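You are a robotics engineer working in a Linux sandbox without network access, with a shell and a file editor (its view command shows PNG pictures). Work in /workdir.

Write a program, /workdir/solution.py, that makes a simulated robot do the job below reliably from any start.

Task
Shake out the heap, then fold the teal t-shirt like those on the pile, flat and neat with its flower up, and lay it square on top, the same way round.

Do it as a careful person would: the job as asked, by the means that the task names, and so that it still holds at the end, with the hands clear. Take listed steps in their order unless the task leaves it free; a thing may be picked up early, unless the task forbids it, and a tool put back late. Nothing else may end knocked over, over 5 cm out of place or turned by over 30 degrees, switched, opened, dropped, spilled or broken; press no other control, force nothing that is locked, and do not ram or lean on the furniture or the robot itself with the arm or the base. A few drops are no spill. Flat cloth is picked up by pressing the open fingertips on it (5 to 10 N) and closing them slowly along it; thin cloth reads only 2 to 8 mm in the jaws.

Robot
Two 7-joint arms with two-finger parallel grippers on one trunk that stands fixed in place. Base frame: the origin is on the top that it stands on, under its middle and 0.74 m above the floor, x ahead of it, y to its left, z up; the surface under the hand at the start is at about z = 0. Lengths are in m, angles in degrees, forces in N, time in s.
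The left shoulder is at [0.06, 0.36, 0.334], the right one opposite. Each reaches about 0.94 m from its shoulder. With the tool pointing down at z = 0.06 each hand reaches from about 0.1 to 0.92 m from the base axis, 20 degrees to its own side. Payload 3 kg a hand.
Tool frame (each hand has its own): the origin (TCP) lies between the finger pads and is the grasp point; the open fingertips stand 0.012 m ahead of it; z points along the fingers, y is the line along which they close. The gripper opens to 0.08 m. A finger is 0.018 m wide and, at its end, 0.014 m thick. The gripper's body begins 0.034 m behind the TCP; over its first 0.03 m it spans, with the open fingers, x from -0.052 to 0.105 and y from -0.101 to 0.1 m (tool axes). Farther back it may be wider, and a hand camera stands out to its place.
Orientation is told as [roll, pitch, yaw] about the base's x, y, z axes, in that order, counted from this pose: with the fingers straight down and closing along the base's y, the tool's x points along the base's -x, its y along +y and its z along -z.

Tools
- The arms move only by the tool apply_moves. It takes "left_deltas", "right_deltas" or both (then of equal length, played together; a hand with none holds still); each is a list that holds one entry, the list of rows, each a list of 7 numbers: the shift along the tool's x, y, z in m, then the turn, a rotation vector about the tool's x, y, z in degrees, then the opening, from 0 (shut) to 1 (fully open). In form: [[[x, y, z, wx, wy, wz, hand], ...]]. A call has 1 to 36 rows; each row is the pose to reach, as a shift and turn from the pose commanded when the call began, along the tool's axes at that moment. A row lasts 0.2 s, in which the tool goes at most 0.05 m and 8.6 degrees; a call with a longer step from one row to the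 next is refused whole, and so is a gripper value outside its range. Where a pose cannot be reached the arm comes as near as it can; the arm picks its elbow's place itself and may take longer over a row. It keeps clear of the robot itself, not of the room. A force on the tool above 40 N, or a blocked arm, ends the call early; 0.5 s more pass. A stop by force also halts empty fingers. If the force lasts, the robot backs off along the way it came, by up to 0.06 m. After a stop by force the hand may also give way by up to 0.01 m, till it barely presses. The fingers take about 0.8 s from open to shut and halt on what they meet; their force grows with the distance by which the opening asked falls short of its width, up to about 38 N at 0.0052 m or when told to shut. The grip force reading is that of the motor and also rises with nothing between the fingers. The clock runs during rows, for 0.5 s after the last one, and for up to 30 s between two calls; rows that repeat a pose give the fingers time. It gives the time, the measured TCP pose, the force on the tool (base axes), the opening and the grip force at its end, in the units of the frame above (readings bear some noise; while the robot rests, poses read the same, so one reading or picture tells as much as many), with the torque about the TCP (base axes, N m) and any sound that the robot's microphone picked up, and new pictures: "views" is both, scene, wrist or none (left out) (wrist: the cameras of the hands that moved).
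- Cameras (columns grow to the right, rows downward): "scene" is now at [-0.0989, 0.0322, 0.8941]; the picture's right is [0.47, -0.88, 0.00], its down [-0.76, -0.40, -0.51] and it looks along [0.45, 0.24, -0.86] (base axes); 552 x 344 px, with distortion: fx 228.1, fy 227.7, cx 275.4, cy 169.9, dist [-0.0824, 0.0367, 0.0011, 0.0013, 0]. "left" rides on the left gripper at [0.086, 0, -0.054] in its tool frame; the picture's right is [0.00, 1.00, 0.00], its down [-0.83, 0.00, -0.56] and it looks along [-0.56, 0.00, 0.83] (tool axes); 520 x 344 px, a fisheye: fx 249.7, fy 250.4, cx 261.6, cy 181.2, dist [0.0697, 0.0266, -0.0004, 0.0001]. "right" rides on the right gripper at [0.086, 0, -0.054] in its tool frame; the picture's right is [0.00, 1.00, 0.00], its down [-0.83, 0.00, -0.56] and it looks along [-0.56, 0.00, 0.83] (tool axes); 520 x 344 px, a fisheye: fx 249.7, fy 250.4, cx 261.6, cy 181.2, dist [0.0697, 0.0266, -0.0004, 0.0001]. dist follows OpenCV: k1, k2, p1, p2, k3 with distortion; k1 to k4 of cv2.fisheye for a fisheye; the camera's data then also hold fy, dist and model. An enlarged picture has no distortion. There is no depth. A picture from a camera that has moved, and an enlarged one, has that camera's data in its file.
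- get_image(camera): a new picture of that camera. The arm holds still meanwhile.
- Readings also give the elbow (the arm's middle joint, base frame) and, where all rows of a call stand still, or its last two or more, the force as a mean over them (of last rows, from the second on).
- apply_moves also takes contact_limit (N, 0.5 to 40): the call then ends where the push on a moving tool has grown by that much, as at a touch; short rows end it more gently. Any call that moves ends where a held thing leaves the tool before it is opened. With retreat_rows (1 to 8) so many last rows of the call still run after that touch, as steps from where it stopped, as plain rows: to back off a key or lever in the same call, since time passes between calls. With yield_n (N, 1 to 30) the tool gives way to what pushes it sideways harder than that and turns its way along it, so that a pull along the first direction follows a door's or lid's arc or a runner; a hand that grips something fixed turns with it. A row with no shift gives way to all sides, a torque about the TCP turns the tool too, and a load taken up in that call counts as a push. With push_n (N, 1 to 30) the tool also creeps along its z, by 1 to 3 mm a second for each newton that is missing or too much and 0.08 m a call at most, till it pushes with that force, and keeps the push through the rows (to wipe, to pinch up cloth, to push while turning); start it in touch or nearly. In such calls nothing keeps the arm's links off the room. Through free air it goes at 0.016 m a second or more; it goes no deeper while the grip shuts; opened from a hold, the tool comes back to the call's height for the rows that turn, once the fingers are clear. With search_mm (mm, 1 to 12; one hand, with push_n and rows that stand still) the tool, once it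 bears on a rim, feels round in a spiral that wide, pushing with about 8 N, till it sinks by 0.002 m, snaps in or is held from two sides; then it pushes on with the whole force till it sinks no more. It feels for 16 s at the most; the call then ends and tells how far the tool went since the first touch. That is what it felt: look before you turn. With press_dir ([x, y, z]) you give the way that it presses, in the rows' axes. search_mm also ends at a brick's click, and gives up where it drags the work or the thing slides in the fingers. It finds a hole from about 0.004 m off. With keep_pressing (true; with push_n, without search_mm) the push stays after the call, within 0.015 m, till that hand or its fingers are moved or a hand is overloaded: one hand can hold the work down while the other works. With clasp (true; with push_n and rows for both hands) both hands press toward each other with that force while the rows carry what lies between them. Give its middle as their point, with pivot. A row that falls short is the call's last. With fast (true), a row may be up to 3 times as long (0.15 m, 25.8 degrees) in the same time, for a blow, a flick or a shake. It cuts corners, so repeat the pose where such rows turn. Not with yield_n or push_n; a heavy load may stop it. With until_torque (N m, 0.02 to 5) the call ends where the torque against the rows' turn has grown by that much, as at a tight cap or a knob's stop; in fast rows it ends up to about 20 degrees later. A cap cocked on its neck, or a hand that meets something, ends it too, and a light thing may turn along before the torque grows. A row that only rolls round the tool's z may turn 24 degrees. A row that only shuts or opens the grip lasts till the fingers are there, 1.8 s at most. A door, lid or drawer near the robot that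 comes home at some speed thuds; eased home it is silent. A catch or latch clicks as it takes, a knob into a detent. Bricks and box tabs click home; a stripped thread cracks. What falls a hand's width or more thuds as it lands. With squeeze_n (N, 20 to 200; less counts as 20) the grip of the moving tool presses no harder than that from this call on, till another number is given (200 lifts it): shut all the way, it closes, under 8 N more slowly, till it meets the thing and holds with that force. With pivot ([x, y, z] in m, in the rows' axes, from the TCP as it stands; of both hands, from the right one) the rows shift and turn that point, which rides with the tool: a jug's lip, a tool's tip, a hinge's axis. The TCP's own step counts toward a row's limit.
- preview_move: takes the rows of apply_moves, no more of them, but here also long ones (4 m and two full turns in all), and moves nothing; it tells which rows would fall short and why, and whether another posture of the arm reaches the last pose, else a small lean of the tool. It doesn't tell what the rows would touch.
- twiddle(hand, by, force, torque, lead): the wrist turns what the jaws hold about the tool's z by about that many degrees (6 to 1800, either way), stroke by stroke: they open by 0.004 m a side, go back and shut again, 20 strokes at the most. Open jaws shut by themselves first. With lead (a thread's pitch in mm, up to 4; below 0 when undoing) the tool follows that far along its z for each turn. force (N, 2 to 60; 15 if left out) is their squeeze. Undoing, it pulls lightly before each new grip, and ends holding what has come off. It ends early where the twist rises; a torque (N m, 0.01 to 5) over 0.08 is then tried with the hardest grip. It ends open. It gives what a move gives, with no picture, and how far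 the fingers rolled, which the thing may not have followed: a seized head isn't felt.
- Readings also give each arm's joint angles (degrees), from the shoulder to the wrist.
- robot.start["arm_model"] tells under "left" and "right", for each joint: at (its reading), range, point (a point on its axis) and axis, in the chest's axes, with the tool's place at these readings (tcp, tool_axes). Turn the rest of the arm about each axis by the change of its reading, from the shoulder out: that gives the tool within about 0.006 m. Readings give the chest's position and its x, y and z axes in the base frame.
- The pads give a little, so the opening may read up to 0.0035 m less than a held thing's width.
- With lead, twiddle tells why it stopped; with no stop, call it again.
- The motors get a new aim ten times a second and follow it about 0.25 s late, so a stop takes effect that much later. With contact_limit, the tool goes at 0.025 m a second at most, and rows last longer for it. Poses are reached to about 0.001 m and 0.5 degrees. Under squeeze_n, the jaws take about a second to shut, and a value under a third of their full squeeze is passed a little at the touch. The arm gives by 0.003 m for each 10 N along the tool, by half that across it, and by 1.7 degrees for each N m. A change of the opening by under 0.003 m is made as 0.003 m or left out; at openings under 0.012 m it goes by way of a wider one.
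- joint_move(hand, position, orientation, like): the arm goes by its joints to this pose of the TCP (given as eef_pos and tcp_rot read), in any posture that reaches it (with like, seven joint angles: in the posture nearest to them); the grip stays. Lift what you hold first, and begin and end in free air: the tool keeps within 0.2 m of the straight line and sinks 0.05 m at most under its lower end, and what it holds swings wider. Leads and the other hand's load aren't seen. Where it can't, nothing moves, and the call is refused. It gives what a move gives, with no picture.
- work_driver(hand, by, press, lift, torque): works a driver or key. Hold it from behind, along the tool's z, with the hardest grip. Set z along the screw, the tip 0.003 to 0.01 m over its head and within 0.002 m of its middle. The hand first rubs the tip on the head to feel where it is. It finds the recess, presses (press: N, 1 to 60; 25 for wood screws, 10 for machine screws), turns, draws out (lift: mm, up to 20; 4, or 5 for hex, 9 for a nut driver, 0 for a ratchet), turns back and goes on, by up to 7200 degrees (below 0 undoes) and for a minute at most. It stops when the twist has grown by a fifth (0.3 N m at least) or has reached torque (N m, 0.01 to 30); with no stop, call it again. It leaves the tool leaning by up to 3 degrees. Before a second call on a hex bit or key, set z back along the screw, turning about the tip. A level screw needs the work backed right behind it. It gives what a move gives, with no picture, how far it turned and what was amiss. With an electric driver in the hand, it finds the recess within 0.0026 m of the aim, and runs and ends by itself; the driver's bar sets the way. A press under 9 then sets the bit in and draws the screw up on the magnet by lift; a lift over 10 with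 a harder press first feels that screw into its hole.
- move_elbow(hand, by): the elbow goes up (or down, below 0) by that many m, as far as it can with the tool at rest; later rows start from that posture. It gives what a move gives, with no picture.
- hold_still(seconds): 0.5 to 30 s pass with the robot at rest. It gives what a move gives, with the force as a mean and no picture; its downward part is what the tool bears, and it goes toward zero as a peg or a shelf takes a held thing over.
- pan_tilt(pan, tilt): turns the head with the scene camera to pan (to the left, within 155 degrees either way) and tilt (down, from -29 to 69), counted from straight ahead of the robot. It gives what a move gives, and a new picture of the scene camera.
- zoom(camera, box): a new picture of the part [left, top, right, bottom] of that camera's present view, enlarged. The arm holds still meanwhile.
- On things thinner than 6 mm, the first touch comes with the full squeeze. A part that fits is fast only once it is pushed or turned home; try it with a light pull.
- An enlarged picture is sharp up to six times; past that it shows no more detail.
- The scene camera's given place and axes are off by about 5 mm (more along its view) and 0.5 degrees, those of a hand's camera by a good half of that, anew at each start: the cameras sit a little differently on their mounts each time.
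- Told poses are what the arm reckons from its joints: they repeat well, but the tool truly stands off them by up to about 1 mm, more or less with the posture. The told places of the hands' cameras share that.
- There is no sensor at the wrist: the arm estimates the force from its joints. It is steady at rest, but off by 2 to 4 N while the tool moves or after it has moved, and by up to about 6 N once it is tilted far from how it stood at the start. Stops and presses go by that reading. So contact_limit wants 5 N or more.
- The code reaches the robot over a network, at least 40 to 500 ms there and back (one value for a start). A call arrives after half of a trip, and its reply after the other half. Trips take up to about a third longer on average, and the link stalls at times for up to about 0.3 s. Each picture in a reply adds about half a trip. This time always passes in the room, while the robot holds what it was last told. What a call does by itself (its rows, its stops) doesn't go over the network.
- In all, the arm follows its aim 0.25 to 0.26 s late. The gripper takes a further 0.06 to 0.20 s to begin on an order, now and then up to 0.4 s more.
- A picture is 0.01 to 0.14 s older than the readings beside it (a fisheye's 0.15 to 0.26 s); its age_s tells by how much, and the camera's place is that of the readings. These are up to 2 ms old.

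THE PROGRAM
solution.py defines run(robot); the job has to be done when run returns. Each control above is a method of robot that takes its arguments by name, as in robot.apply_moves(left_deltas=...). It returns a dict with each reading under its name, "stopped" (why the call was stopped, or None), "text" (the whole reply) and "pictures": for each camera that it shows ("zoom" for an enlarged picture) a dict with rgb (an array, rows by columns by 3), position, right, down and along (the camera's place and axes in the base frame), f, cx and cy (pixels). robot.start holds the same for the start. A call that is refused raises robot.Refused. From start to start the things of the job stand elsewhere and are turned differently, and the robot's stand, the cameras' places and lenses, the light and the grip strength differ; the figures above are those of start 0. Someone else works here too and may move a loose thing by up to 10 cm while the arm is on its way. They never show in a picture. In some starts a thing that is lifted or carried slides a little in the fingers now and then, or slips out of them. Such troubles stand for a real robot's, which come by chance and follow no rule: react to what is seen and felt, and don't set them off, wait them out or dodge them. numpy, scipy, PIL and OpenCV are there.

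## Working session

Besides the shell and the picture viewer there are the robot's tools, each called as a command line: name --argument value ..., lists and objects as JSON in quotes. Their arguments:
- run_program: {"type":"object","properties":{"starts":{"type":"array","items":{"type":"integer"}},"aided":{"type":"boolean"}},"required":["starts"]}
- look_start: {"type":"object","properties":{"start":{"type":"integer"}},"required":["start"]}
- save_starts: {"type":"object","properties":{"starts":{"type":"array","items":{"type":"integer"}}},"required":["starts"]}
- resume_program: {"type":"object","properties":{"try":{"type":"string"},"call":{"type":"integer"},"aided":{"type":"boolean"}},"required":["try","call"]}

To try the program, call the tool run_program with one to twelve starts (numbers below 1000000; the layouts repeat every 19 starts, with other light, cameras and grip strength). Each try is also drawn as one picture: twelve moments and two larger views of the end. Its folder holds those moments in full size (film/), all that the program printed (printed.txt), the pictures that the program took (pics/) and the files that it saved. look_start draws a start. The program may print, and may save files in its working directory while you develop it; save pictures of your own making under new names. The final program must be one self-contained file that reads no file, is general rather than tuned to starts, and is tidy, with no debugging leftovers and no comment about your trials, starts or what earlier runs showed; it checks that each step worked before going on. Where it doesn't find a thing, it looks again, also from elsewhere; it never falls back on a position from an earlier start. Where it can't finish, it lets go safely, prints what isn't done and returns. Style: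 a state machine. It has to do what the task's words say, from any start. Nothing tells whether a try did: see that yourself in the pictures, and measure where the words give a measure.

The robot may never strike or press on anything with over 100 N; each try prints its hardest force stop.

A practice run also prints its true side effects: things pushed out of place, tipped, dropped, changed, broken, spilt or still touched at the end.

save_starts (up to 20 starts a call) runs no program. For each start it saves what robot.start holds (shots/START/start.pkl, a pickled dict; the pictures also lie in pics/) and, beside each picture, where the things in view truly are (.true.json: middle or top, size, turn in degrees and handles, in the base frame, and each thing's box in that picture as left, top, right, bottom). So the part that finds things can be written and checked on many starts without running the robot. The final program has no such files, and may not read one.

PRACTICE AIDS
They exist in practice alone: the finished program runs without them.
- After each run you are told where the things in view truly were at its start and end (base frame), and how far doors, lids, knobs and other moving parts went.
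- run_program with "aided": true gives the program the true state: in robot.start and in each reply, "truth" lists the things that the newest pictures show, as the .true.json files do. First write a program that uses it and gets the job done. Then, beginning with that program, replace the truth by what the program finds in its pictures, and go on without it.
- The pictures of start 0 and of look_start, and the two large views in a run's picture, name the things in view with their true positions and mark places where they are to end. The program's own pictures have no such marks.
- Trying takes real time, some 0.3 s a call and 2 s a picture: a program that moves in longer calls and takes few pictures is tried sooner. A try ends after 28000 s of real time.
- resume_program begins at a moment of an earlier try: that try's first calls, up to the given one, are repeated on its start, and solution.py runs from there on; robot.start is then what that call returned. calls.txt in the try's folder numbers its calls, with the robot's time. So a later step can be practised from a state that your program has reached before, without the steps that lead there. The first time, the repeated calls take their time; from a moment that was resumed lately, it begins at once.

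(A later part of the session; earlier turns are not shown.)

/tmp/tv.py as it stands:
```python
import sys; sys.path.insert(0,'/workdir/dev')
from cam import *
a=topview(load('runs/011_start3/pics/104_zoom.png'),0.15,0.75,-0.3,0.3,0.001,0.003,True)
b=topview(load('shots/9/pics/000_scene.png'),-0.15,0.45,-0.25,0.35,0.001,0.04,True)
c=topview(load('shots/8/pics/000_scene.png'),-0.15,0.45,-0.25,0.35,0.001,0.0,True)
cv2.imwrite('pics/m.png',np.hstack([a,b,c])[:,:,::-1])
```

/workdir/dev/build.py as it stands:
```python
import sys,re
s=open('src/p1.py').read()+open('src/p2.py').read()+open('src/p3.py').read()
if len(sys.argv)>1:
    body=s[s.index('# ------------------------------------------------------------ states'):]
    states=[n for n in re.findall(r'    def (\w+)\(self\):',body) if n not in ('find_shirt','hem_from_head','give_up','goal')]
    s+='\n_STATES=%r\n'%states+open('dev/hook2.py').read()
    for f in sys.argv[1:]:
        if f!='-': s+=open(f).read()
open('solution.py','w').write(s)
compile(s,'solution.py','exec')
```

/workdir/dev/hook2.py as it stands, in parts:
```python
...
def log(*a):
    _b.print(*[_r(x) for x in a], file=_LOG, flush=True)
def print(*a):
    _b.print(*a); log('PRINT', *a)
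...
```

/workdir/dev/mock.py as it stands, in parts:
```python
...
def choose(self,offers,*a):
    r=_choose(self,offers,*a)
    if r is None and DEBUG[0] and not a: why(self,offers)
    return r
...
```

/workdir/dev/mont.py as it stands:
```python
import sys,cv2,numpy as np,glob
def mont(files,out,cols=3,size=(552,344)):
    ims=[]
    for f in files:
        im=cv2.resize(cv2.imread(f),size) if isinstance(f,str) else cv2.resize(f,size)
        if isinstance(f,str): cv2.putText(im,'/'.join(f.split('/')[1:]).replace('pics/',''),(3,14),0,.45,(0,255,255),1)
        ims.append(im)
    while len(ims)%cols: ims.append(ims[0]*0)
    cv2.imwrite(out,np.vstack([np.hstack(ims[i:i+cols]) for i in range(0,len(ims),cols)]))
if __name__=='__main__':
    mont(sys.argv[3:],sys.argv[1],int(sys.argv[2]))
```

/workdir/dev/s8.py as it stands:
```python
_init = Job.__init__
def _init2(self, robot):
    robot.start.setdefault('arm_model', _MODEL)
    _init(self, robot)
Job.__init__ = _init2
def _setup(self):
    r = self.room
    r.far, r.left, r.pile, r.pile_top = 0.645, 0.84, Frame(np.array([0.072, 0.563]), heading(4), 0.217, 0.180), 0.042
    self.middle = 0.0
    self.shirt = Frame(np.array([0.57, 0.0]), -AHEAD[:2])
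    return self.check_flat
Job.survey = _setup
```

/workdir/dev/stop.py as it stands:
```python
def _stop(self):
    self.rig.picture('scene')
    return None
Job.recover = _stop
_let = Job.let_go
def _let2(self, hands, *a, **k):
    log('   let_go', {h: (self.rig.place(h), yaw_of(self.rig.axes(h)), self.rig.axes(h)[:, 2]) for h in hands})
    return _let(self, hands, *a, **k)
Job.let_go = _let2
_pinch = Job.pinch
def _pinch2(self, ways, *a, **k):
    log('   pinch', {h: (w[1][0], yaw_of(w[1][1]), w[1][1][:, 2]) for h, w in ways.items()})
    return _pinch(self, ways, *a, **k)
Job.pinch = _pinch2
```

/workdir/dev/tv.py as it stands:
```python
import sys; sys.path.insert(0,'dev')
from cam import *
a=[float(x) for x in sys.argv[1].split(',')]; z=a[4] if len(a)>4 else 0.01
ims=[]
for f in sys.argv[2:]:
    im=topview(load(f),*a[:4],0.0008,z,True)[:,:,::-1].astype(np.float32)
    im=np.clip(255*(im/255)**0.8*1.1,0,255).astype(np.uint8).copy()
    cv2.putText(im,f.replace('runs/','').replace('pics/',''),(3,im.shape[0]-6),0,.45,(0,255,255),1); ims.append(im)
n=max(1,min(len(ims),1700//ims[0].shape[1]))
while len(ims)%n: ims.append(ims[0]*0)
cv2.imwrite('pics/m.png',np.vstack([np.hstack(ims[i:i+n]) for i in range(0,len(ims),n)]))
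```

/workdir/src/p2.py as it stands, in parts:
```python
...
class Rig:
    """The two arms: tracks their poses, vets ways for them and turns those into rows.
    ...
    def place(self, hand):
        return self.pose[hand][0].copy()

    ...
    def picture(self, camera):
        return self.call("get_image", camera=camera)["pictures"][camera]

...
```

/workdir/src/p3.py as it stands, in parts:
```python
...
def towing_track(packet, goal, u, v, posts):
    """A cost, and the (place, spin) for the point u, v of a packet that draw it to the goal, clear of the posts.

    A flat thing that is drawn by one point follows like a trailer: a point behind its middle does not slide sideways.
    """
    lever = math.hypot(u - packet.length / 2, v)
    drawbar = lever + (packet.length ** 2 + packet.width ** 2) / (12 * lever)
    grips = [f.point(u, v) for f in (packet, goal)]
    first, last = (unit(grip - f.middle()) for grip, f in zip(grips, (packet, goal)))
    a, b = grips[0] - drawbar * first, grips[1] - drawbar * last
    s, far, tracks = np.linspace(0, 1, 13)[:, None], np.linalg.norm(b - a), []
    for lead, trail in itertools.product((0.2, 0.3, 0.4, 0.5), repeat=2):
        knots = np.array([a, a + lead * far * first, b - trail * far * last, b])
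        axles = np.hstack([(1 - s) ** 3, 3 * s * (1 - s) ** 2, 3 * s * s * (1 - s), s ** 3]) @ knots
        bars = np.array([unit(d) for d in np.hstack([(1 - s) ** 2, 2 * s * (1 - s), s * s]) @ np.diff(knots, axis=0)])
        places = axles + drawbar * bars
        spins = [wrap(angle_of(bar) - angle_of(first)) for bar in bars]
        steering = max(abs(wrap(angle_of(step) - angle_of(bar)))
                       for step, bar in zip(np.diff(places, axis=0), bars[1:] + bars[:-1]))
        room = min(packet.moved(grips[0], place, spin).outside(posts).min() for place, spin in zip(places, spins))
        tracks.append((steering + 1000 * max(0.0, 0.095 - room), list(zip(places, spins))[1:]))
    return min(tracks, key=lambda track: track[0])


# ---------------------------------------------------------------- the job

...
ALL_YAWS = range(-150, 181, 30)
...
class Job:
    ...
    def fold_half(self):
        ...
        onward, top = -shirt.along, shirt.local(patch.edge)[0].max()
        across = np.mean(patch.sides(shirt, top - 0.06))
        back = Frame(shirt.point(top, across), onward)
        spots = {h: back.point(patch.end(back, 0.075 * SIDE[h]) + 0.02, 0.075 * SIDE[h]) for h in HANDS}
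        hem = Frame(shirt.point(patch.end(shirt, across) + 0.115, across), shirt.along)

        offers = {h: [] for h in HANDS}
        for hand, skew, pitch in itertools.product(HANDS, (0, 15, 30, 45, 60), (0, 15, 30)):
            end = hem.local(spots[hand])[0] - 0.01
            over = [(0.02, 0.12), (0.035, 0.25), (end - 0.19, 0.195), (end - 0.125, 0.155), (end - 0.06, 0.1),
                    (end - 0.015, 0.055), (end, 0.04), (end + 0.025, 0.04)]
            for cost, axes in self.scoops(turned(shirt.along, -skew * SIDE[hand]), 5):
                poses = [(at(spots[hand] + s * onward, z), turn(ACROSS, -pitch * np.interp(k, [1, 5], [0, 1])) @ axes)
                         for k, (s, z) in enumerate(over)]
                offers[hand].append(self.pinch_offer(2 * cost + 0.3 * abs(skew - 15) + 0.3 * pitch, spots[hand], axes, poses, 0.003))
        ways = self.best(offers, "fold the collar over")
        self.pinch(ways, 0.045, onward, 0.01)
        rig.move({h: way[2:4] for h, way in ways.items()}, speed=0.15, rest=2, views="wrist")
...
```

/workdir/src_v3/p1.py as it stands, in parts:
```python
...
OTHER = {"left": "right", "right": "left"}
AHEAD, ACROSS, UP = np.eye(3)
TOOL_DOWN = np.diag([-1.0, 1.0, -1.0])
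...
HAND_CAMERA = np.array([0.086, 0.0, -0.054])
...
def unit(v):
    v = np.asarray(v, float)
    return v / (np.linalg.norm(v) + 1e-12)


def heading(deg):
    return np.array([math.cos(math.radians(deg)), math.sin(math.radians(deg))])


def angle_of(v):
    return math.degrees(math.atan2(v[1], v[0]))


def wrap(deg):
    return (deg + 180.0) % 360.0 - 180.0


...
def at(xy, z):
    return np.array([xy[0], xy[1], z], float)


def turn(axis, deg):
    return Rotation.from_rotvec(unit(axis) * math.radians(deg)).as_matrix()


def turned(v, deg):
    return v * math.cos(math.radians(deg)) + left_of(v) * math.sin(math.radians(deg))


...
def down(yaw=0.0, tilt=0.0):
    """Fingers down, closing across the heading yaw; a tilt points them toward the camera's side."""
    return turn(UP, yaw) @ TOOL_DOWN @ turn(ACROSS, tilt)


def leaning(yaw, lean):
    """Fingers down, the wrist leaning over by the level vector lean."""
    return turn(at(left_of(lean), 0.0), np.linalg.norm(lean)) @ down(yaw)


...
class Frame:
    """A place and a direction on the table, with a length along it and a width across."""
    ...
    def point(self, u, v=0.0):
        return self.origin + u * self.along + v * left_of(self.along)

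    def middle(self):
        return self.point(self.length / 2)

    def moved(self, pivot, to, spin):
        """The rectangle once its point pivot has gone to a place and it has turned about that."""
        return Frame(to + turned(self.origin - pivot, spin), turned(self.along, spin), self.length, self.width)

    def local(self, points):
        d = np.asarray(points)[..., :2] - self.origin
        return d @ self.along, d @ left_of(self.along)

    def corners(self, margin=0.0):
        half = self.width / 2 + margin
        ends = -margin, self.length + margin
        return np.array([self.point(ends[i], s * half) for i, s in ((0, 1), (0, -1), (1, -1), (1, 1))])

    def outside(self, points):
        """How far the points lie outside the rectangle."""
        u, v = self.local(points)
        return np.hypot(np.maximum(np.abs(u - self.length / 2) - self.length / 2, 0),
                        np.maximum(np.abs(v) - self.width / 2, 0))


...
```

View /workdir/runs/025_start8/film.png

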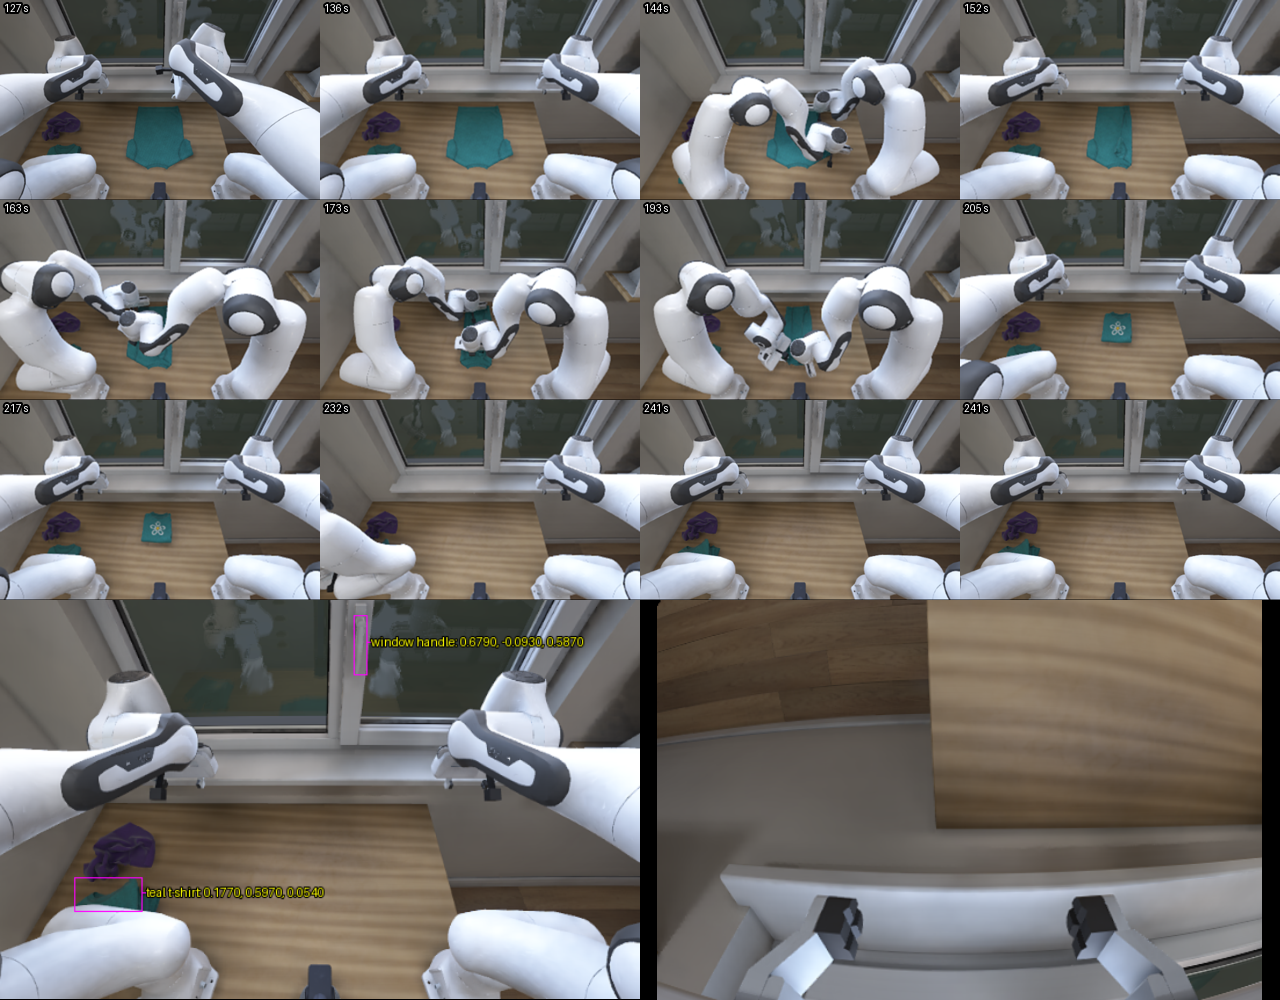

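```bash
cd /workdir; P=runs/025_start8/pics; python3 dev/tv.py 0.15,0.65,-0.15,0.17,0.015 $P/116_left.png $P/122_left.png $P/122_right.png $P/130_left.png; cp pics/m.png pics/m1.png; python3 dev/tv.py 0.0,0.4,0.4,0.78,0.05 $P/133_left.png $P/145_left.png; cp pics/m.png pics/m2.png; python3 dev/mont.py pics/m3.png 2 $P/122_left.png $P/122_right.png $P/130_left.png $P/145_left.png
```

```text
(no output)
```

View /workdir/pics/m1.png

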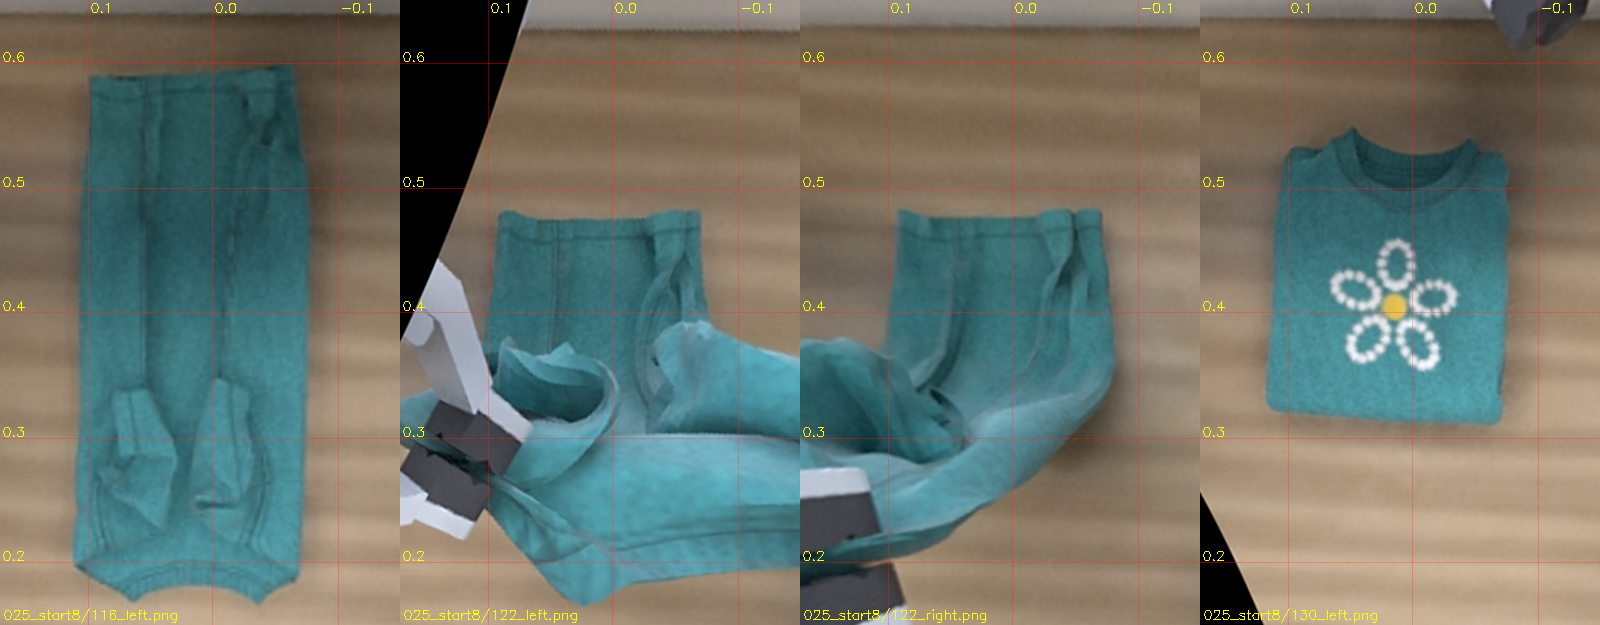

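View /workdir/pics/m2.png

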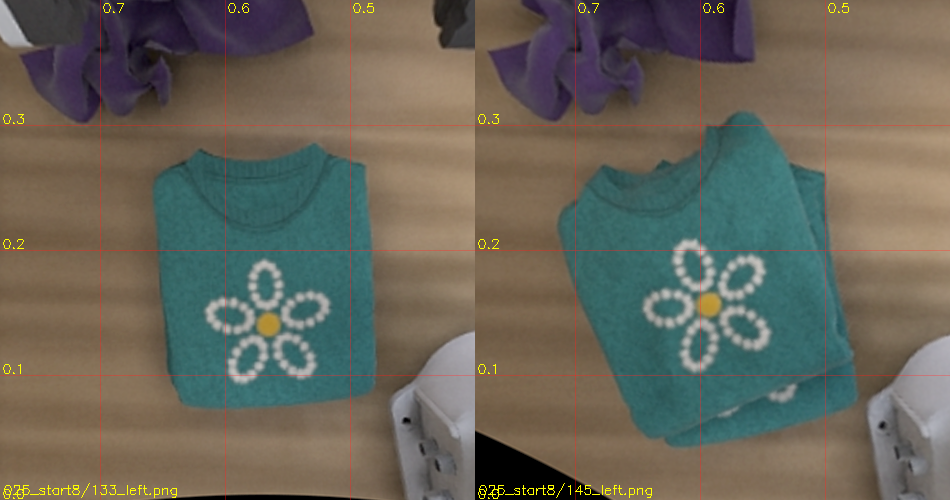

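```bash
cd /workdir; sed -n '/STATE check_packet/,$p' runs/020_start8/log.txt | cut -c1-300; ls runs/025_start8 runs/025_start8/film; cat runs/025_start8/calls.txt | tail -12
```

```text
STATE check_packet after call 35 wall 1137
#36 apply n=7 t=216.2 w=1139 | l 0.433 -0.041 0.296 F 0.1 0.9 0.3 w 0.0799 q 28 16 23 101 -10 86 -6
#37 TRUE {"corners":[[0.312,-0.047,0.012],[0.509,-0.07,0.002],[0.521,0.094,0.002],[0.343,0.135,0.012]],"top_z":0.057,"own_corners":[[0.514,0.054,0.018],[0.507,-0.017,0.036],[0.398,-0.037,0.009],[0.432,0.032,0.01]],"lies_open":0.25,"neck":[0.422,0.0,0.036]}
#38 apply n=7 t=219.4 w=1143 | l 0.419 0.339 0.359 F 0.5 0.2 1.2 w 0.0799 q 3 -35 0 148 -0 67 4
   as_folded ['Frame([0.323, 0.042] -10deg 0.205x0.193)', [0.377, 0.026], 31.815, 0.034]
#39 apply n=6 t=221.4 w=1145 | l 0.237 0.570 0.300 F 1.9 0.8 1.5 w 0.0799 q -16 -41 -22 156 -25 83 -23
#40 TRUE {"corners":[[0.312,-0.047,0.012],[0.509,-0.07,0.002],[0.521,0.094,0.002],[0.343,0.135,0.012]],"top_z":0.057,"own_corners":[[0.514,0.054,0.018],[0.507,-0.017,0.036],[0.398,-0.037,0.009],[0.432,0.032,0.01]],"lies_open":0.25,"neck":[0.422,0.0,0.036]}
#41 apply n=5 t=224.2 w=1148 | l 0.417 0.340 0.359 F 0.9 0.9 0.6 w 0.0799 q 4 -36 -0 148 -0 67 4
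   as_folded ['Frame([0.075, 0.563] 3deg 0.210x0.174)', [0.139, 0.566], 41.094, 0.034]
   as_folded ['Frame([0.075, 0.563] 3deg 0.210x0.174)', [0.139, 0.566], 41.094, 0.034]
STATE tow after call 41 wall 1148
   pinch {'left': [[0.355, 0.113, 0.018], 14.688, [-0.216, -0.196, -0.957]]}
#42 apply n=6 t=227.6 w=1152 | l 0.369 0.127 0.083 F 0.8 0.3 0.1 w 0.0500 q 20 8 15 154 34 27 17
#43 apply n=3 t=228.8 w=1155 | l 0.357 0.117 0.032 F 2.7 2.4 -0.2 w 0.0500 q 20 18 18 152 39 18 13
#44 apply n=12 t=231.9 w=1177 | l 0.358 0.103 0.020 F 0.9 3.2 5.9 w 0.0078 q 22 21 18 150 39 16 14
#45 apply n=30 t=238.6 w=1238 | l 0.091 0.641 0.081 F 2.8 0.9 -0.6 w 0.0076 q -37 2 -44 162 -9 40 -46
   let_go {'left': [[0.09, 0.64, 0.082], 29.295, [-0.177, -0.363, -0.915]]}
#46 apply n=1 t=239.8 w=1247 | l 0.091 0.641 0.081 F 2.4 1.1 -0.5 w 0.0354 q -37 2 -44 162 -9 40 -46
#47 apply n=3 t=241.1 w=1255 | l 0.105 0.666 0.145 F 1.5 0.4 -0.9 w 0.0354 q -37 -10 -43 156 -16 55 -40
#48 apply n=9 t=244.4 w=1260 | l 0.422 0.341 0.357 F 1.6 1.2 0.6 w 0.0797 q -1 -34 4 148 2 67 1
STATE check_stack after call 48 wall 1260
#49 apply n=6 t=246.5 w=1262 | l 0.233 0.541 0.337 F 2.1 0.4 0.5 w 0.0797 q -12 -53 -16 159 -29 89 -45
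#50 TRUE {"corners":[[0.07,0.66,0.065],[0.081,0.484,0.052],[0.289,0.494,0.055],[0.262,0.682,0.035]],"top_z":0.079,"own_corners":[[0.265,0.633,0.052],[0.282,0.56,0.058],[0.165,0.505,0.051],[0.183,0.585,0.053]],"lies_open":0.27,"neck":[0.267,0.574,0.051]}
#51 apply n=5 t=248.5 w=1265 | l 0.422 0.340 0.357 F -0.5 -0.7 0.7 w 0.0797 q -1 -34 4 147 2 67 1
PRINT [[[0.131, 0.574], 4.411]] Frame([0.075, 0.572] 4deg 0.206x0.182) Frame([0.077, 0.563] 3deg 0.205x0.193) Frame([0.323, 0.042] -10deg 0.205x0.193) [[0.377, 0.025], -8.423]
PRINT The shirt lies folded on the pile.
runs/025_start8:
calls.txt
film
film.png
log.txt
pics
printed.txt
solution.py

runs/025_start8/film:
00_127s.png
01_136s.png
02_144s.png
03_152s.png
04_163s.png
05_173s.png
06_193s.png
07_205s.png
08_217s.png
09_232s.png
10_241s.png
11_241s.png
104 217.0 s apply_moves
105 219.5 s apply_moves
106 221.5 s apply_moves
107 224.6 s apply_moves
108 231.7 s apply_moves
109 232.9 s apply_moves
110 234.2 s apply_moves
111 236.8 s apply_moves
112 238.7 s apply_moves
113 238.9 s get_image
114 240.9 s apply_moves
115 241.0 s get_image
```

```bash
cd /workdir; cat > dev/tw.py <<'E'
import sys
exec(open('src/p1.py').read()+open('src/p2.py').read()+open('src/p3.py').read())
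np.set_printoptions(precision=3,suppress=True,linewidth=200)
posts=np.array([[.06,.36],[.06,-.36],[.04,0]])
def sim(packet,u,v,places,L):
    g=packet.point(u,v); d=unit(g-packet.middle()); a=g-L*d; a0=angle_of(d); P=np.vstack([g]+places); out=[]
    for p,q in zip(P,P[1:]):
        for s in np.linspace(0,1,30)[1:]:
            x=p+s*(q-p); a=x-L*unit(x-a)
        out.append(packet.moved(g,q,wrap(angle_of(q-a)-a0)))
    return out
im=np.full((900,1600,3),255,np.uint8)
for n,(packet,pile) in enumerate(((Frame(np.array([0.323,0.042]),heading(-10),0.205,0.193),Frame(np.array([.075,.563]),heading(3),.21,.174)),(Frame(np.array([0.316,0.023]),heading(-3),0.233,0.19),Frame(np.array([.075,.561]),heading(4),.21,.174)))):
    goal=packet.moved(packet.middle(), pile.middle(), wrap(angle_of(pile.along) - angle_of(packet.along)))
    v=packet.width/2-0.02
    c,track=towing_track(packet,goal,0.018,v,posts)
    print(c,np.array([[*p,s] for p,s in track]).T)
    print('directions',np.array([angle_of(b[0]-a[0]) for a,b in zip(track,track[1:])]))
    for L in (0.1,0.14,0.18,0.22): print(L,angle_of(sim(packet,0.018,v,[p for p,_ in track],L)[-1].along))
    px=lambda P:np.rint(np.array([800*n+780-np.asarray(P)[...,1]*1000*0.9-90,750-np.asarray(P)[...,0]*1000]).T).astype(np.int32)
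    for f in sim(packet,0.018,v,[p for p,_ in track],0.18): cv2.polylines(im,[px(f.corners())],True,(200,150,0))
    cv2.polylines(im,[px(pile.corners())],True,(0,0,0),2); cv2.polylines(im,[px([p for p,_ in track])],False,(0,0,255),2)
    cv2.polylines(im,[px([[0.383, 0.796], [0.329, 0.661], [0.391, 0.526], [0.528, 0.707]])],True,(200,0,200),2)
    cv2.circle(im,tuple(px(posts[0]).tolist()),80,(0,0,0))
cv2.imwrite('pics/m.png',im)
E
python3 dev/tw.py; python3 dev/mont.py pics/m3.png 2 runs/025_start8/film/09_232s.png runs/025_start8/pics/145_left.png runs/025_start8/pics/133_left.png runs/025_start8/pics/130_left.png
```

```text
27.280153573361872 [[  0.345   0.348   0.354   0.36    0.361   0.353   0.336   0.307   0.266   0.217   0.158   0.091]
 [  0.176   0.234   0.286   0.334   0.381   0.426   0.47    0.511   0.548   0.581   0.611   0.64 ]
 [ -8.985 -17.596 -24.728 -29.557 -31.657 -30.884 -27.266 -21.051 -12.868  -3.757   5.136  13.   ]]
directions [ 87.786  82.613  83.244  89.194  99.236 111.839 125.216 137.418 146.812 152.74  155.901]
0.1 11.312920151337607
0.14 6.316402350206008
0.18 1.9183291088090748
0.22 -1.588443181630452
37.31402638161367 [[  0.325   0.326   0.333   0.339   0.342   0.338   0.325   0.3     0.261   0.209   0.146   0.076]
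 [  0.165   0.229   0.288   0.343   0.396   0.448   0.499   0.545   0.585   0.615   0.631   0.636]
 [-11.689 -22.673 -31.639 -37.951 -41.505 -42.366 -40.523 -35.828 -28.125 -17.611  -5.315   7.   ]]
directions [ 89.077  83.352  83.265  87.339  94.503 104.613 117.914 133.979 150.87  165.564 175.466]
0.1 18.516745182868764
0.14 10.593277989443122
0.18 4.19009786460157
0.22 -0.5926174407656795
```

View /workdir/pics/m.png

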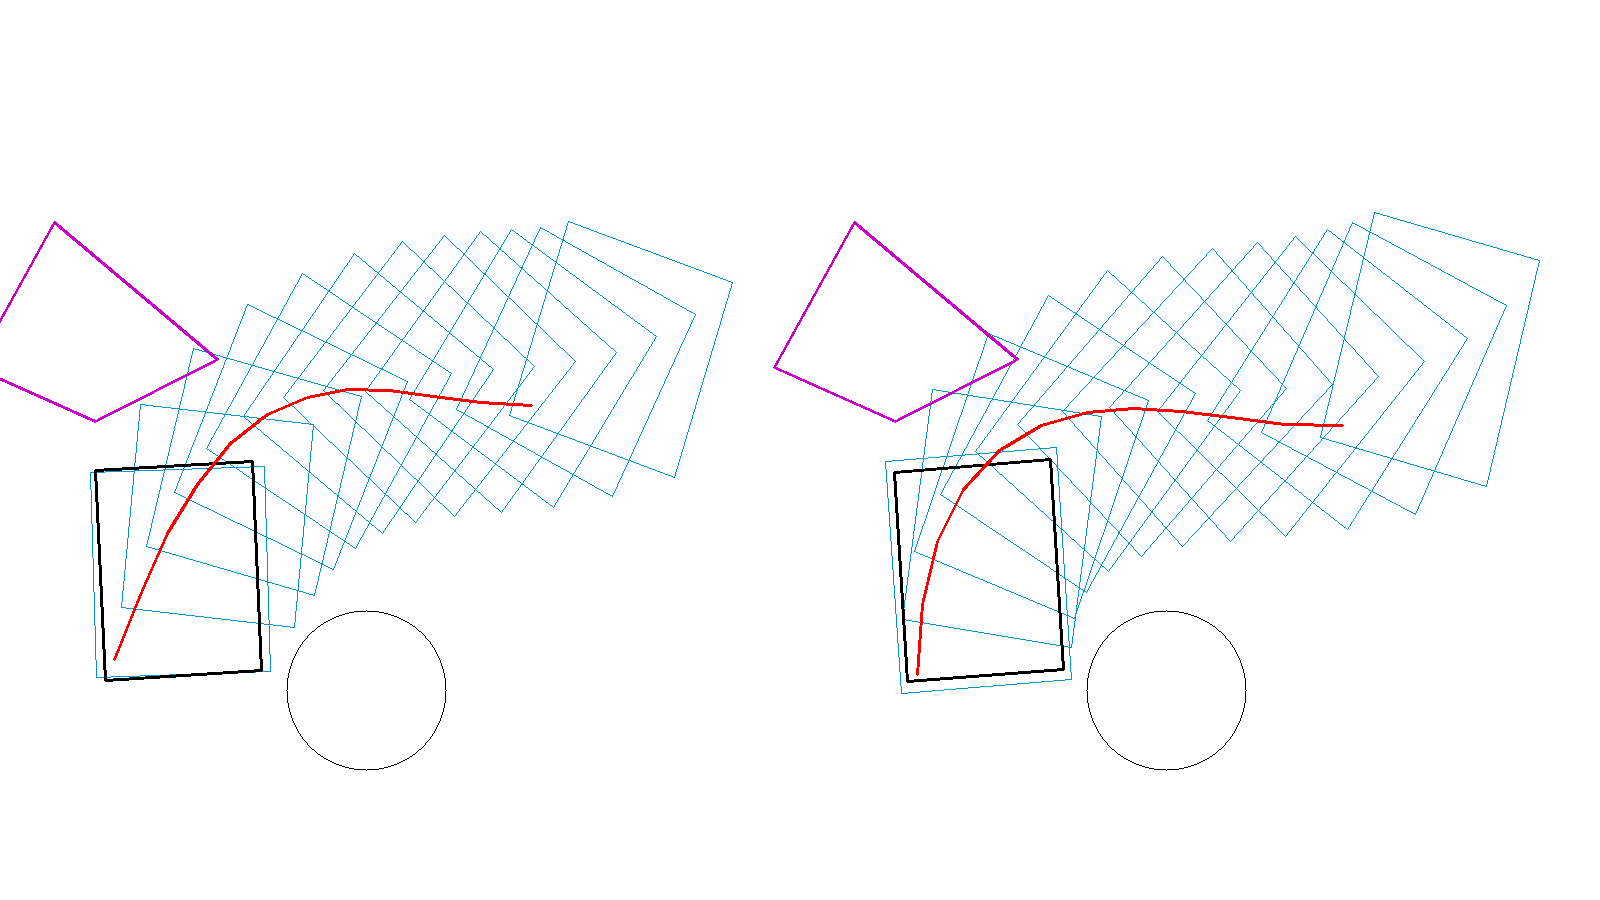

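```bash
cd /workdir; for r in 010 011 014 015 016 017 018; do echo == $r; ls runs/${r}_start3 | tr '\n' ' '; grep -h -E "STATE|PRINT" runs/${r}_start3/log.txt 2>/dev/null | cut -c1-120 | tail -5; done; ls dev/e*.py dev/r*.py; tail -40 dev/r5.py
```

```text
== 010
calls.txt film film.png log.txt pics printed.txt solution.py == 011
calls.txt film film.png log.txt pics printed.txt solution.py == 014
calls.txt film film.png log.txt pics printed.txt solution.py STATE check_flat after call 15 wall 34
STATE fold_side after call 18 wall 42
STATE fold_side after call 30 wall 141
STATE fold_half after call 42 wall 202
STATE carry after call 51 wall 262
== 015
calls.txt film film.png log.txt pics printed.txt solution.py == 016
calls.txt film film.png log.txt pics printed.txt solution.py STATE check_stack after call 16 wall 263
== 017
calls.txt film film.png log.txt printed.txt solution.py == 018
calls.txt film film.png log.txt pics printed.txt solution.py dev/e1.py
dev/e2.py
dev/e3.py
dev/e4.py
dev/e5.py
dev/e6.py
dev/e7.py
dev/e8.py
dev/e9.py
dev/r1.py
dev/r2.py
dev/r3.py
dev/r4.py
dev/r5.py
dev/rb.py
def run(robot):
    job = begin(robot); rig = job.rig
    packet = Frame(np.array([0.489, 0.019]), heading(3), 0.175, 0.17)
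    job._cam = rig.head_view(40, 58)
    tow(job, packet, 0.016, 0.066, 135)
    job.check_stack()
    side_look(job, 'left', [0.18, 0.555], 160, 0.3, 0.1)
```

```bash
cd /workdir; cat dev/r3.py dev/r4.py dev/rb.py | cut -c1-200 | head -120; python3 - <<'E'
import cv2,numpy as np
ims=[cv2.resize(cv2.imread(f'runs/{r}_start3/film.png')[:600],None,fx=0.7,fy=0.7) for r in ('015','016','017','018')]
cv2.imwrite('pics/m.png',np.vstack([np.hstack(ims[:2]),np.hstack(ims[2:])]))
E
```

```text
def run(robot):
    job = begin(robot); rig = job.rig
    packet = Frame(np.array([0.489, 0.019]), heading(3), 0.18, 0.17)
    mv = rig.move
    def move(ways, **k):
        if k.get('rest') == 3:
            h = list(ways)[0]
            mv({h: ways[h][:2]}, **k)
            log('HAND', h)
            zoom_at(job, rig.place(h) - 0.1 * UP, 55)
            side_look(job, OTHER[h], rig.place(h), 90 * SIDE[h], 0.28, 0.16)
            mv({h: ways[h][2:]}, **k)
            job._cam = rig.head_view(55, 50); zoom_at(job, rig.place(h) - 0.1 * UP, 60)
        else:
            mv(ways, **k)
    rig.move = move
    job.lay_on_pile(packet, -packet.along, 0.0)
    job.check_stack()
    side_look(job, 'left', [0.18, 0.555], 160, 0.3, 0.1)
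def run(robot):
    job = begin(robot); rig = job.rig
    spots = {'left': np.array([0.247, 0.057]), 'right': np.array([0.25, -0.057])}
    along = heading(2.5)
    offers = {}
    for h in HANDS:
        offers[h] = []
        for skew, flip, tilt in itertools.product((0, 20, 35, 50), (90, -90), (0, 15, 30, 45)):
            out = heading(180 - SIDE[h] * skew)
            ax = turn(at(left_of(out), 0), 6) @ down(wrap(angle_of(out) + flip), tilt); p = at(spots[h], tip_height(ax) + 0.003)
            w = lambda s, z: at(spots[h] + s * along + [0, SIDE[h] * 0.004 * min(1, z * 20)], z)
            way = [job.backed_off(p, ax), (p, ax), (w(0.005, 0.1),), (w(0.01, 0.19),), (w(0.13, 0.185),), (w(0.22, 0.135),), (w(0.28, 0.08),), (w(0.315, 0.045),), (w(0.345, 0.045), ax)]
            way.append(job.backed_off(*way[-1]))
            offers[h].append((0.2 * abs(skew - 30) + 0.3 * abs(tilt), way))
    ways = job.best(offers, 'x'); log({h: (yaw_of(w[1][1]), w[1][1][:, 2]) for h, w in ways.items()})
    sh = {h: 0.012 * unit(w[1][1][:2, 1] * np.sign(w[1][1][0, 1])) for h, w in ways.items()}
    pinch2(job, ways, 0.045, sh)
    rig.picture('left'); rig.picture('right')
    rig.move({h: w[2:4] for h, w in ways.items()}, speed=0.15, views='wrist'); zoom_at(job, [0.45, 0, 0.05], 70)
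    rig.move({h: w[4:8] for h, w in ways.items()}, speed=0.15, views='wrist')
    rig.set_jaws(HANDS, 0.03)
    rig.move({h: w[8:] for h, w in ways.items()}, speed=0.15)
    job.park(); zoom_at(job, [0.5, 0, 0.02], 40)
    patch = job.look_at_shirt(0.5, 0.42)
    log('PACKET', patch.box(along), patch.area)

def begin(robot, far=0.745, left=0.845):
    robot.start.setdefault('arm_model', _MODEL)
    job = Job(robot); job.room.far, job.room.left = far, left
    job.room.pile = Frame(np.array([0.073, 0.575]), heading(-10), 0.215, 0.179); job.room.pile_top = 0.043
    return job
def zoom_at(job, p, half=60):
    pic = job.rig.call('get_image', camera='scene')['pictures']['scene'] if not hasattr(job, '_cam') else job._cam
    job._cam = pic
    u, v = project(pic, np.array(p, float))
    u = np.clip(u, 1.6 * half, 552 - 1.6 * half); v = np.clip(v, half, 344 - half)
    job.rig.call('zoom', camera='scene', box=[int(u - 1.6 * half), int(v - half), int(u + 1.6 * half), int(v + half)])
def side_look(job, hand, spot, az, dist=0.25, z=0.12):
    rig = job.rig
    offers = []
    for d, pitch in itertools.product((0, 20, -20, 40, -40), (-10, -25, -40)):
        ax = level(az + d, pitch)
        offers.append((abs(d) + abs(pitch), [(at(np.array(spot[:2]) - dist * heading(az + d), z - 0.002 * pitch), ax, 1.0)]))
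    w = rig.choose({hand: offers})
    if w:
        rig.move(w, speed=0.4, rest=1); rig.picture(hand); job.park([hand])
def pinch2(job, ways, opening, shifts, thickness=0.012, force=7):
    rig, share = job.rig, opening / JAW
    starts = {h: (w[1][0] - thickness / -w[1][1][2, 2] * w[1][1][:, 2], w[1][1]) for h, w in ways.items()}
    rig.move({h: [(*w[0], share)] for h, w in ways.items()}, speed=0.4)
    rig.move({h: [s] for h, s in starts.items()}, speed=0.2)
    paths = {}
    for hand, (place, axes) in starts.items():
        shift = at(shifts[hand], 0.0)
        closing = [(place + shift * min(1, k / 4) + 0.0003 * (k % 2) * axes[:, 0], axes, max(0.0, share * (1 - k / 4))) for k in range(1, 7)]
        paths[hand] = [(place, axes, share)] * 6 + closing
    rig.play(paths, push_n=force)
def tow_path(packet, target, gu, gv, n=12):
    arm = np.array([gu - packet.length / 2, gv]); r = np.linalg.norm(arm)
    ell = r + (packet.length ** 2 + packet.width ** 2) / 12 / r
    ends = []
    for f in (packet, target):
        g = f.point(gu, gv); d = unit(g - f.point(packet.length / 2)); ends.append((g - ell * d, d))
    (a, da), (b, db) = ends; k = np.linalg.norm(b - a) / 3
    P = np.array([a, a + k * da, b - k * db, b]); out = []
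    for s in np.arange(1, n + 1) / n:
        p = np.array([(1 - s) ** 3, 3 * s * (1 - s) ** 2, 3 * s * s * (1 - s), s ** 3]) @ P
        t = unit(np.array([(1 - s) ** 2, 2 * s * (1 - s), s * s]) @ np.diff(P, axis=0))
        out.append((p + ell * t, wrap(angle_of(t) - angle_of(da))))
    return out
def tow(job, packet, gu, gv, close, opening=0.05, lift=0.035, looks=(6, 9)):
    rig, pile, top = job.rig, job.room.pile, job.room.pile_top
    target = Frame(pile.point((pile.length - packet.length) / 2), pile.along, packet.length, packet.width)
    path = tow_path(packet, target, gu, gv); log(path)
    out = heading(angle_of(packet.along) + close); spot = packet.point(gu, gv)
    for hand in HANDS:
        offers = []
        for flip, tilt, lean in itertools.product((90, -90), (0, 15, -15, 30, 40), (0, 0.5, 1)):
            ax = turn(at(left_of(out), 0), 8) @ down(wrap(angle_of(out) + flip), tilt); p = at(spot, tip_height(ax) + 0.004)
            way = [job.backed_off(p, ax), (p, ax), (p + 0.012 * UP, ax)]
            for i, (xy, spin) in enumerate(path):
                z = np.interp(pile.outside(xy), [0.03, 0.12], [top + lift, 0.03]) if i < len(path) - 1 else top + 0.022
                o = xy - rig.arms[hand].shoulder; l = lean * np.interp(np.linalg.norm(o), [0.15, 0.2, 0.27, 0.34], [42, 33, 18, 0])
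                way.append((at(xy, z), turn(at(left_of(o), 0), l) @ turn(UP, spin) @ ax))
            offers.append((abs(tilt) + 10 * lean, way + [job.backed_off(*way[-1])]))
        ways = rig.choose({hand: offers})
        if ways: break
    way = ways[hand]; log(hand, yaw_of(way[1][1]), way[1][1][:, 2])
    pinch2(job, ways, opening, {hand: -0.01 * out}, 0.016)
    rig.picture(hand)
    k = 2
    for j in looks:
        rig.move({hand: way[k:j + 3]}, speed=0.12, views='wrist'); k = j + 3
        zoom_at(job, rig.place(hand) + [0.05, -0.08, -0.03], 60)
    rig.move({hand: way[k:-1]}, speed=0.12, views='wrist')
    rig.set_jaws([hand], 0.04); rig.move({hand: way[-1:]}); job.park()
```

View /workdir/pics/m.png

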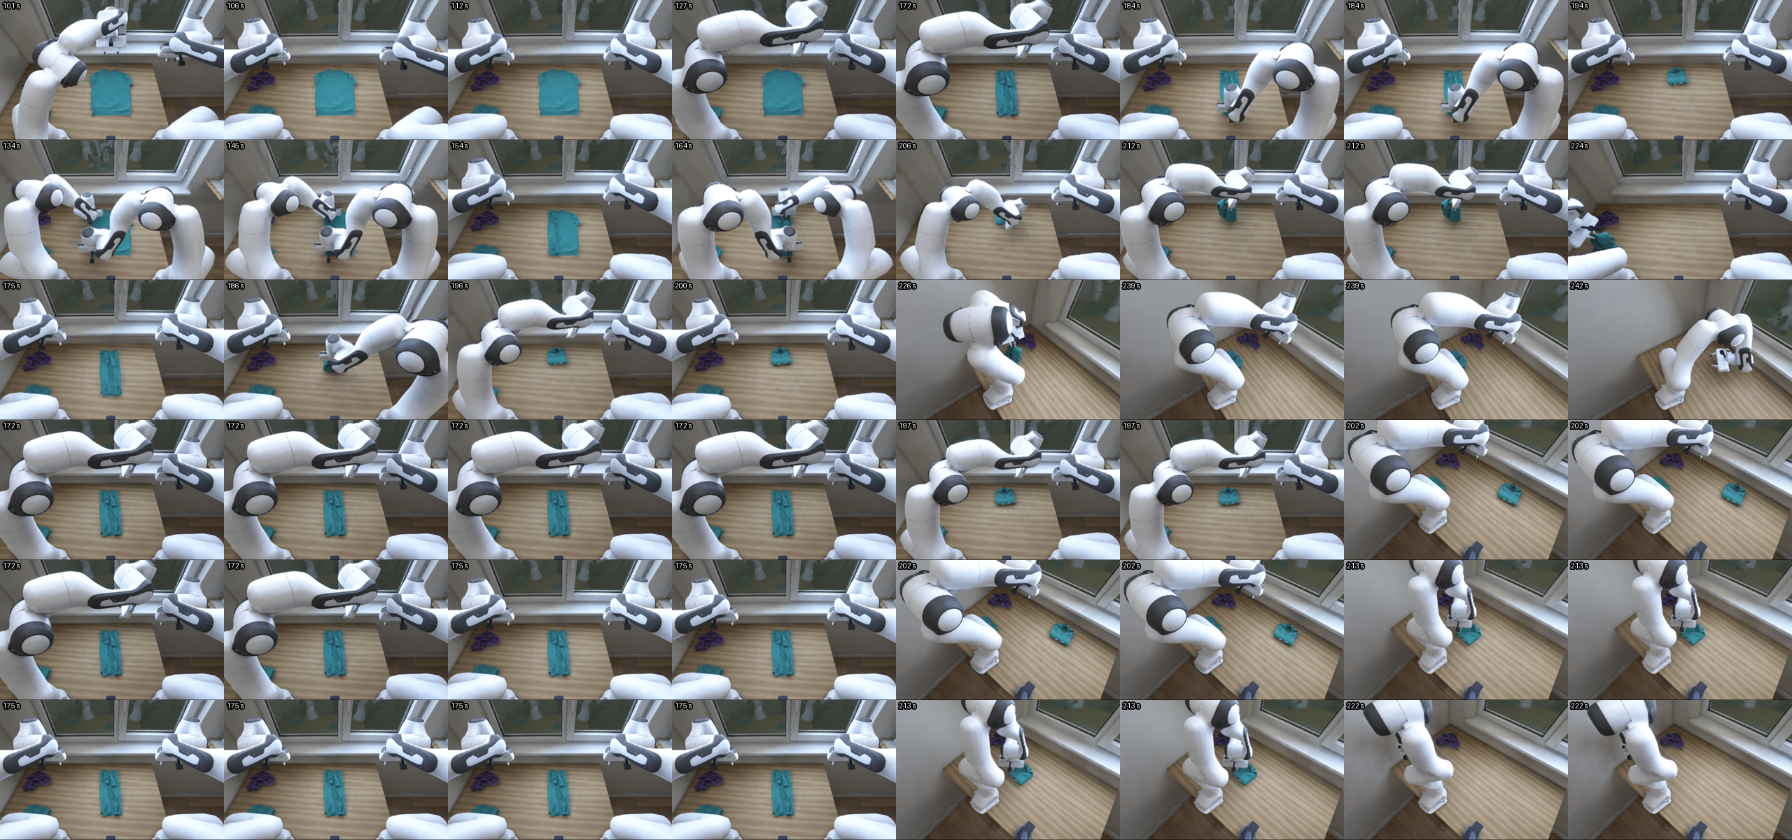

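```bash
cd /workdir; python3 - <<'E'
s=open('src/p3.py').read()
s=s.replace("end = hem.local(spots[hand])[0] - 0.01\n","end = hem.local(spots[hand])[0] - 0.05\n")
s=s.replace("(end - 0.19, 0.195), (end - 0.125, 0.155), (end - 0.06, 0.1),","(end - 0.15, 0.195), (end - 0.1, 0.155), (end - 0.05, 0.1),")
old=s[s.index("    a, b = grips[0] - drawbar * first"):s.index("# ---------------------------------------------------------------- the job")]
new='''    s, tracks = np.linspace(0, 1, 10)[:, None], []
    for straight, lead, trail in itertools.product((0.02, 0.06, 0.1, 0.14), (0.2, 0.35, 0.5), (0.2, 0.35, 0.5)):
        a, b = grips[0] - drawbar * first, grips[1] - (drawbar + straight) * last
        far = np.linalg.norm(b - a)
        knots = np.array([a, a + lead * far * first, b - trail * far * last, b])
        axles = np.hstack([(1 - s) ** 3, 3 * s * (1 - s) ** 2, 3 * s * s * (1 - s), s ** 3]) @ knots
        bars = np.array([unit(d) for d in np.hstack([(1 - s) ** 2, 2 * s * (1 - s), s * s]) @ np.diff(knots, axis=0)] + [last] * 2)
        places = np.vstack([axles, b + straight / 2 * last, b + straight * last]) + drawbar * bars
        spins = [wrap(angle_of(bar) - angle_of(first)) for bar in bars]
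        steering = max(abs(wrap(angle_of(step) - angle_of(bar)))
                       for step, bar in zip(np.diff(places, axis=0), bars[1:] + bars[:-1]))
        room = min(packet.moved(grips[0], place, spin).outside(posts).min() for place, spin in zip(places, spins))
        tracks.append((steering - 150 * straight + 1000 * max(0.0, 0.095 - room), list(zip(places, spins))[1:]))
    return min(tracks, key=lambda track: track[0])


'''
s=s.replace(old,new)
open('src/p3.py','w').write(s)
E
sed -i 's/0.233,0.19)/0.21,0.185)/' dev/tw.py; python3 dev/tw.py
cat > dev/w1.py <<'E'
def _viewpoint(spot, height, axes):
    sight = axes @ turn(ACROSS, -22)[:, 2]
    return spot + sight * height / sight[2] - axes @ HAND_CAMERA, axes, 1.0
_move = Rig.move
def _move2(self, ways, speed=0.245, **k):
    if speed != 0.12:
        return _move(self, ways, speed, **k)
    (hand, way), = ways.items()
    eye = OTHER[hand]
    log('TRACK', [w[0] for w in way])
    back = -unit(way[-1][0] - way[-2][0])[:2]
    spot = at(self.room.pile.middle() + 0.14 * back, 0.03)
    placed = False
    for i, point in enumerate(way):
        _move(self, {hand: [point]}, speed, ease=1)
        if not placed and np.linalg.norm(point[0] - way[-1][0]) < 0.33:
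            offers = []
            for off, slant, yaw in itertools.product((0, -25, -50), (30, 42), ALL_YAWS):
                axes = leaning(0.0, slant * turned(back, off)) @ TOOL_DOWN @ down(yaw, 22)
                offers.append((abs(off) + 0.3 * slant, [_viewpoint(spot, 0.33, axes)]))
            w = self.choose({eye: offers, hand: [(0, [point] + way[i + 1:])]})
            log('OBSERVER', w and w[eye][0][:2])
            if w:
                _move(self, {eye: w[eye]}, 0.4, rest=1); placed = True
        self.picture(eye if placed else 'scene')
    _move(self, {eye: [(self.place(eye) - 0.15 * ACROSS,)]}, 0.4)
Rig.move = _move2
E
python3 dev/build.py dev/stop.py dev/model.py dev/s8.py dev/w1.py
```

```text
23.503224639129396 [[  0.353   0.378   0.409   0.431   0.433   0.408   0.353   0.28    0.2     0.146   0.091]
 [  0.197   0.266   0.322   0.371   0.42    0.469   0.508   0.532   0.552   0.596   0.64 ]
 [-14.019 -28.697 -40.126 -45.637 -44.177 -35.131 -19.302  -1.435  13.     13.     13.   ]]
directions [ 70.001  60.571  66.54   87.391 117.133 144.72  161.979 165.991 140.845 140.845]
0.1 6.412524870424135
0.14 4.890110492895902
0.18 2.236489454653708
0.22 -0.4748099422758689
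27.78558078010496 [[  0.334   0.367   0.408   0.436   0.445   0.426   0.371   0.289   0.201   0.145   0.088]
 [  0.182   0.257   0.314   0.365   0.419   0.474   0.519   0.542   0.553   0.594   0.635]
 [-17.634 -36.774 -51.238 -58.226 -57.666 -49.115 -32.147 -10.842   7.      7.      7.   ]]
directions [ 65.932  54.656  61.011  80.379 109.02  140.651 164.486 172.942 144.194 144.194]
0.1 7.8095922790156465
0.14 6.027444886453907
0.18 2.9888441686984484
0.22 -0.04117365826201113
```

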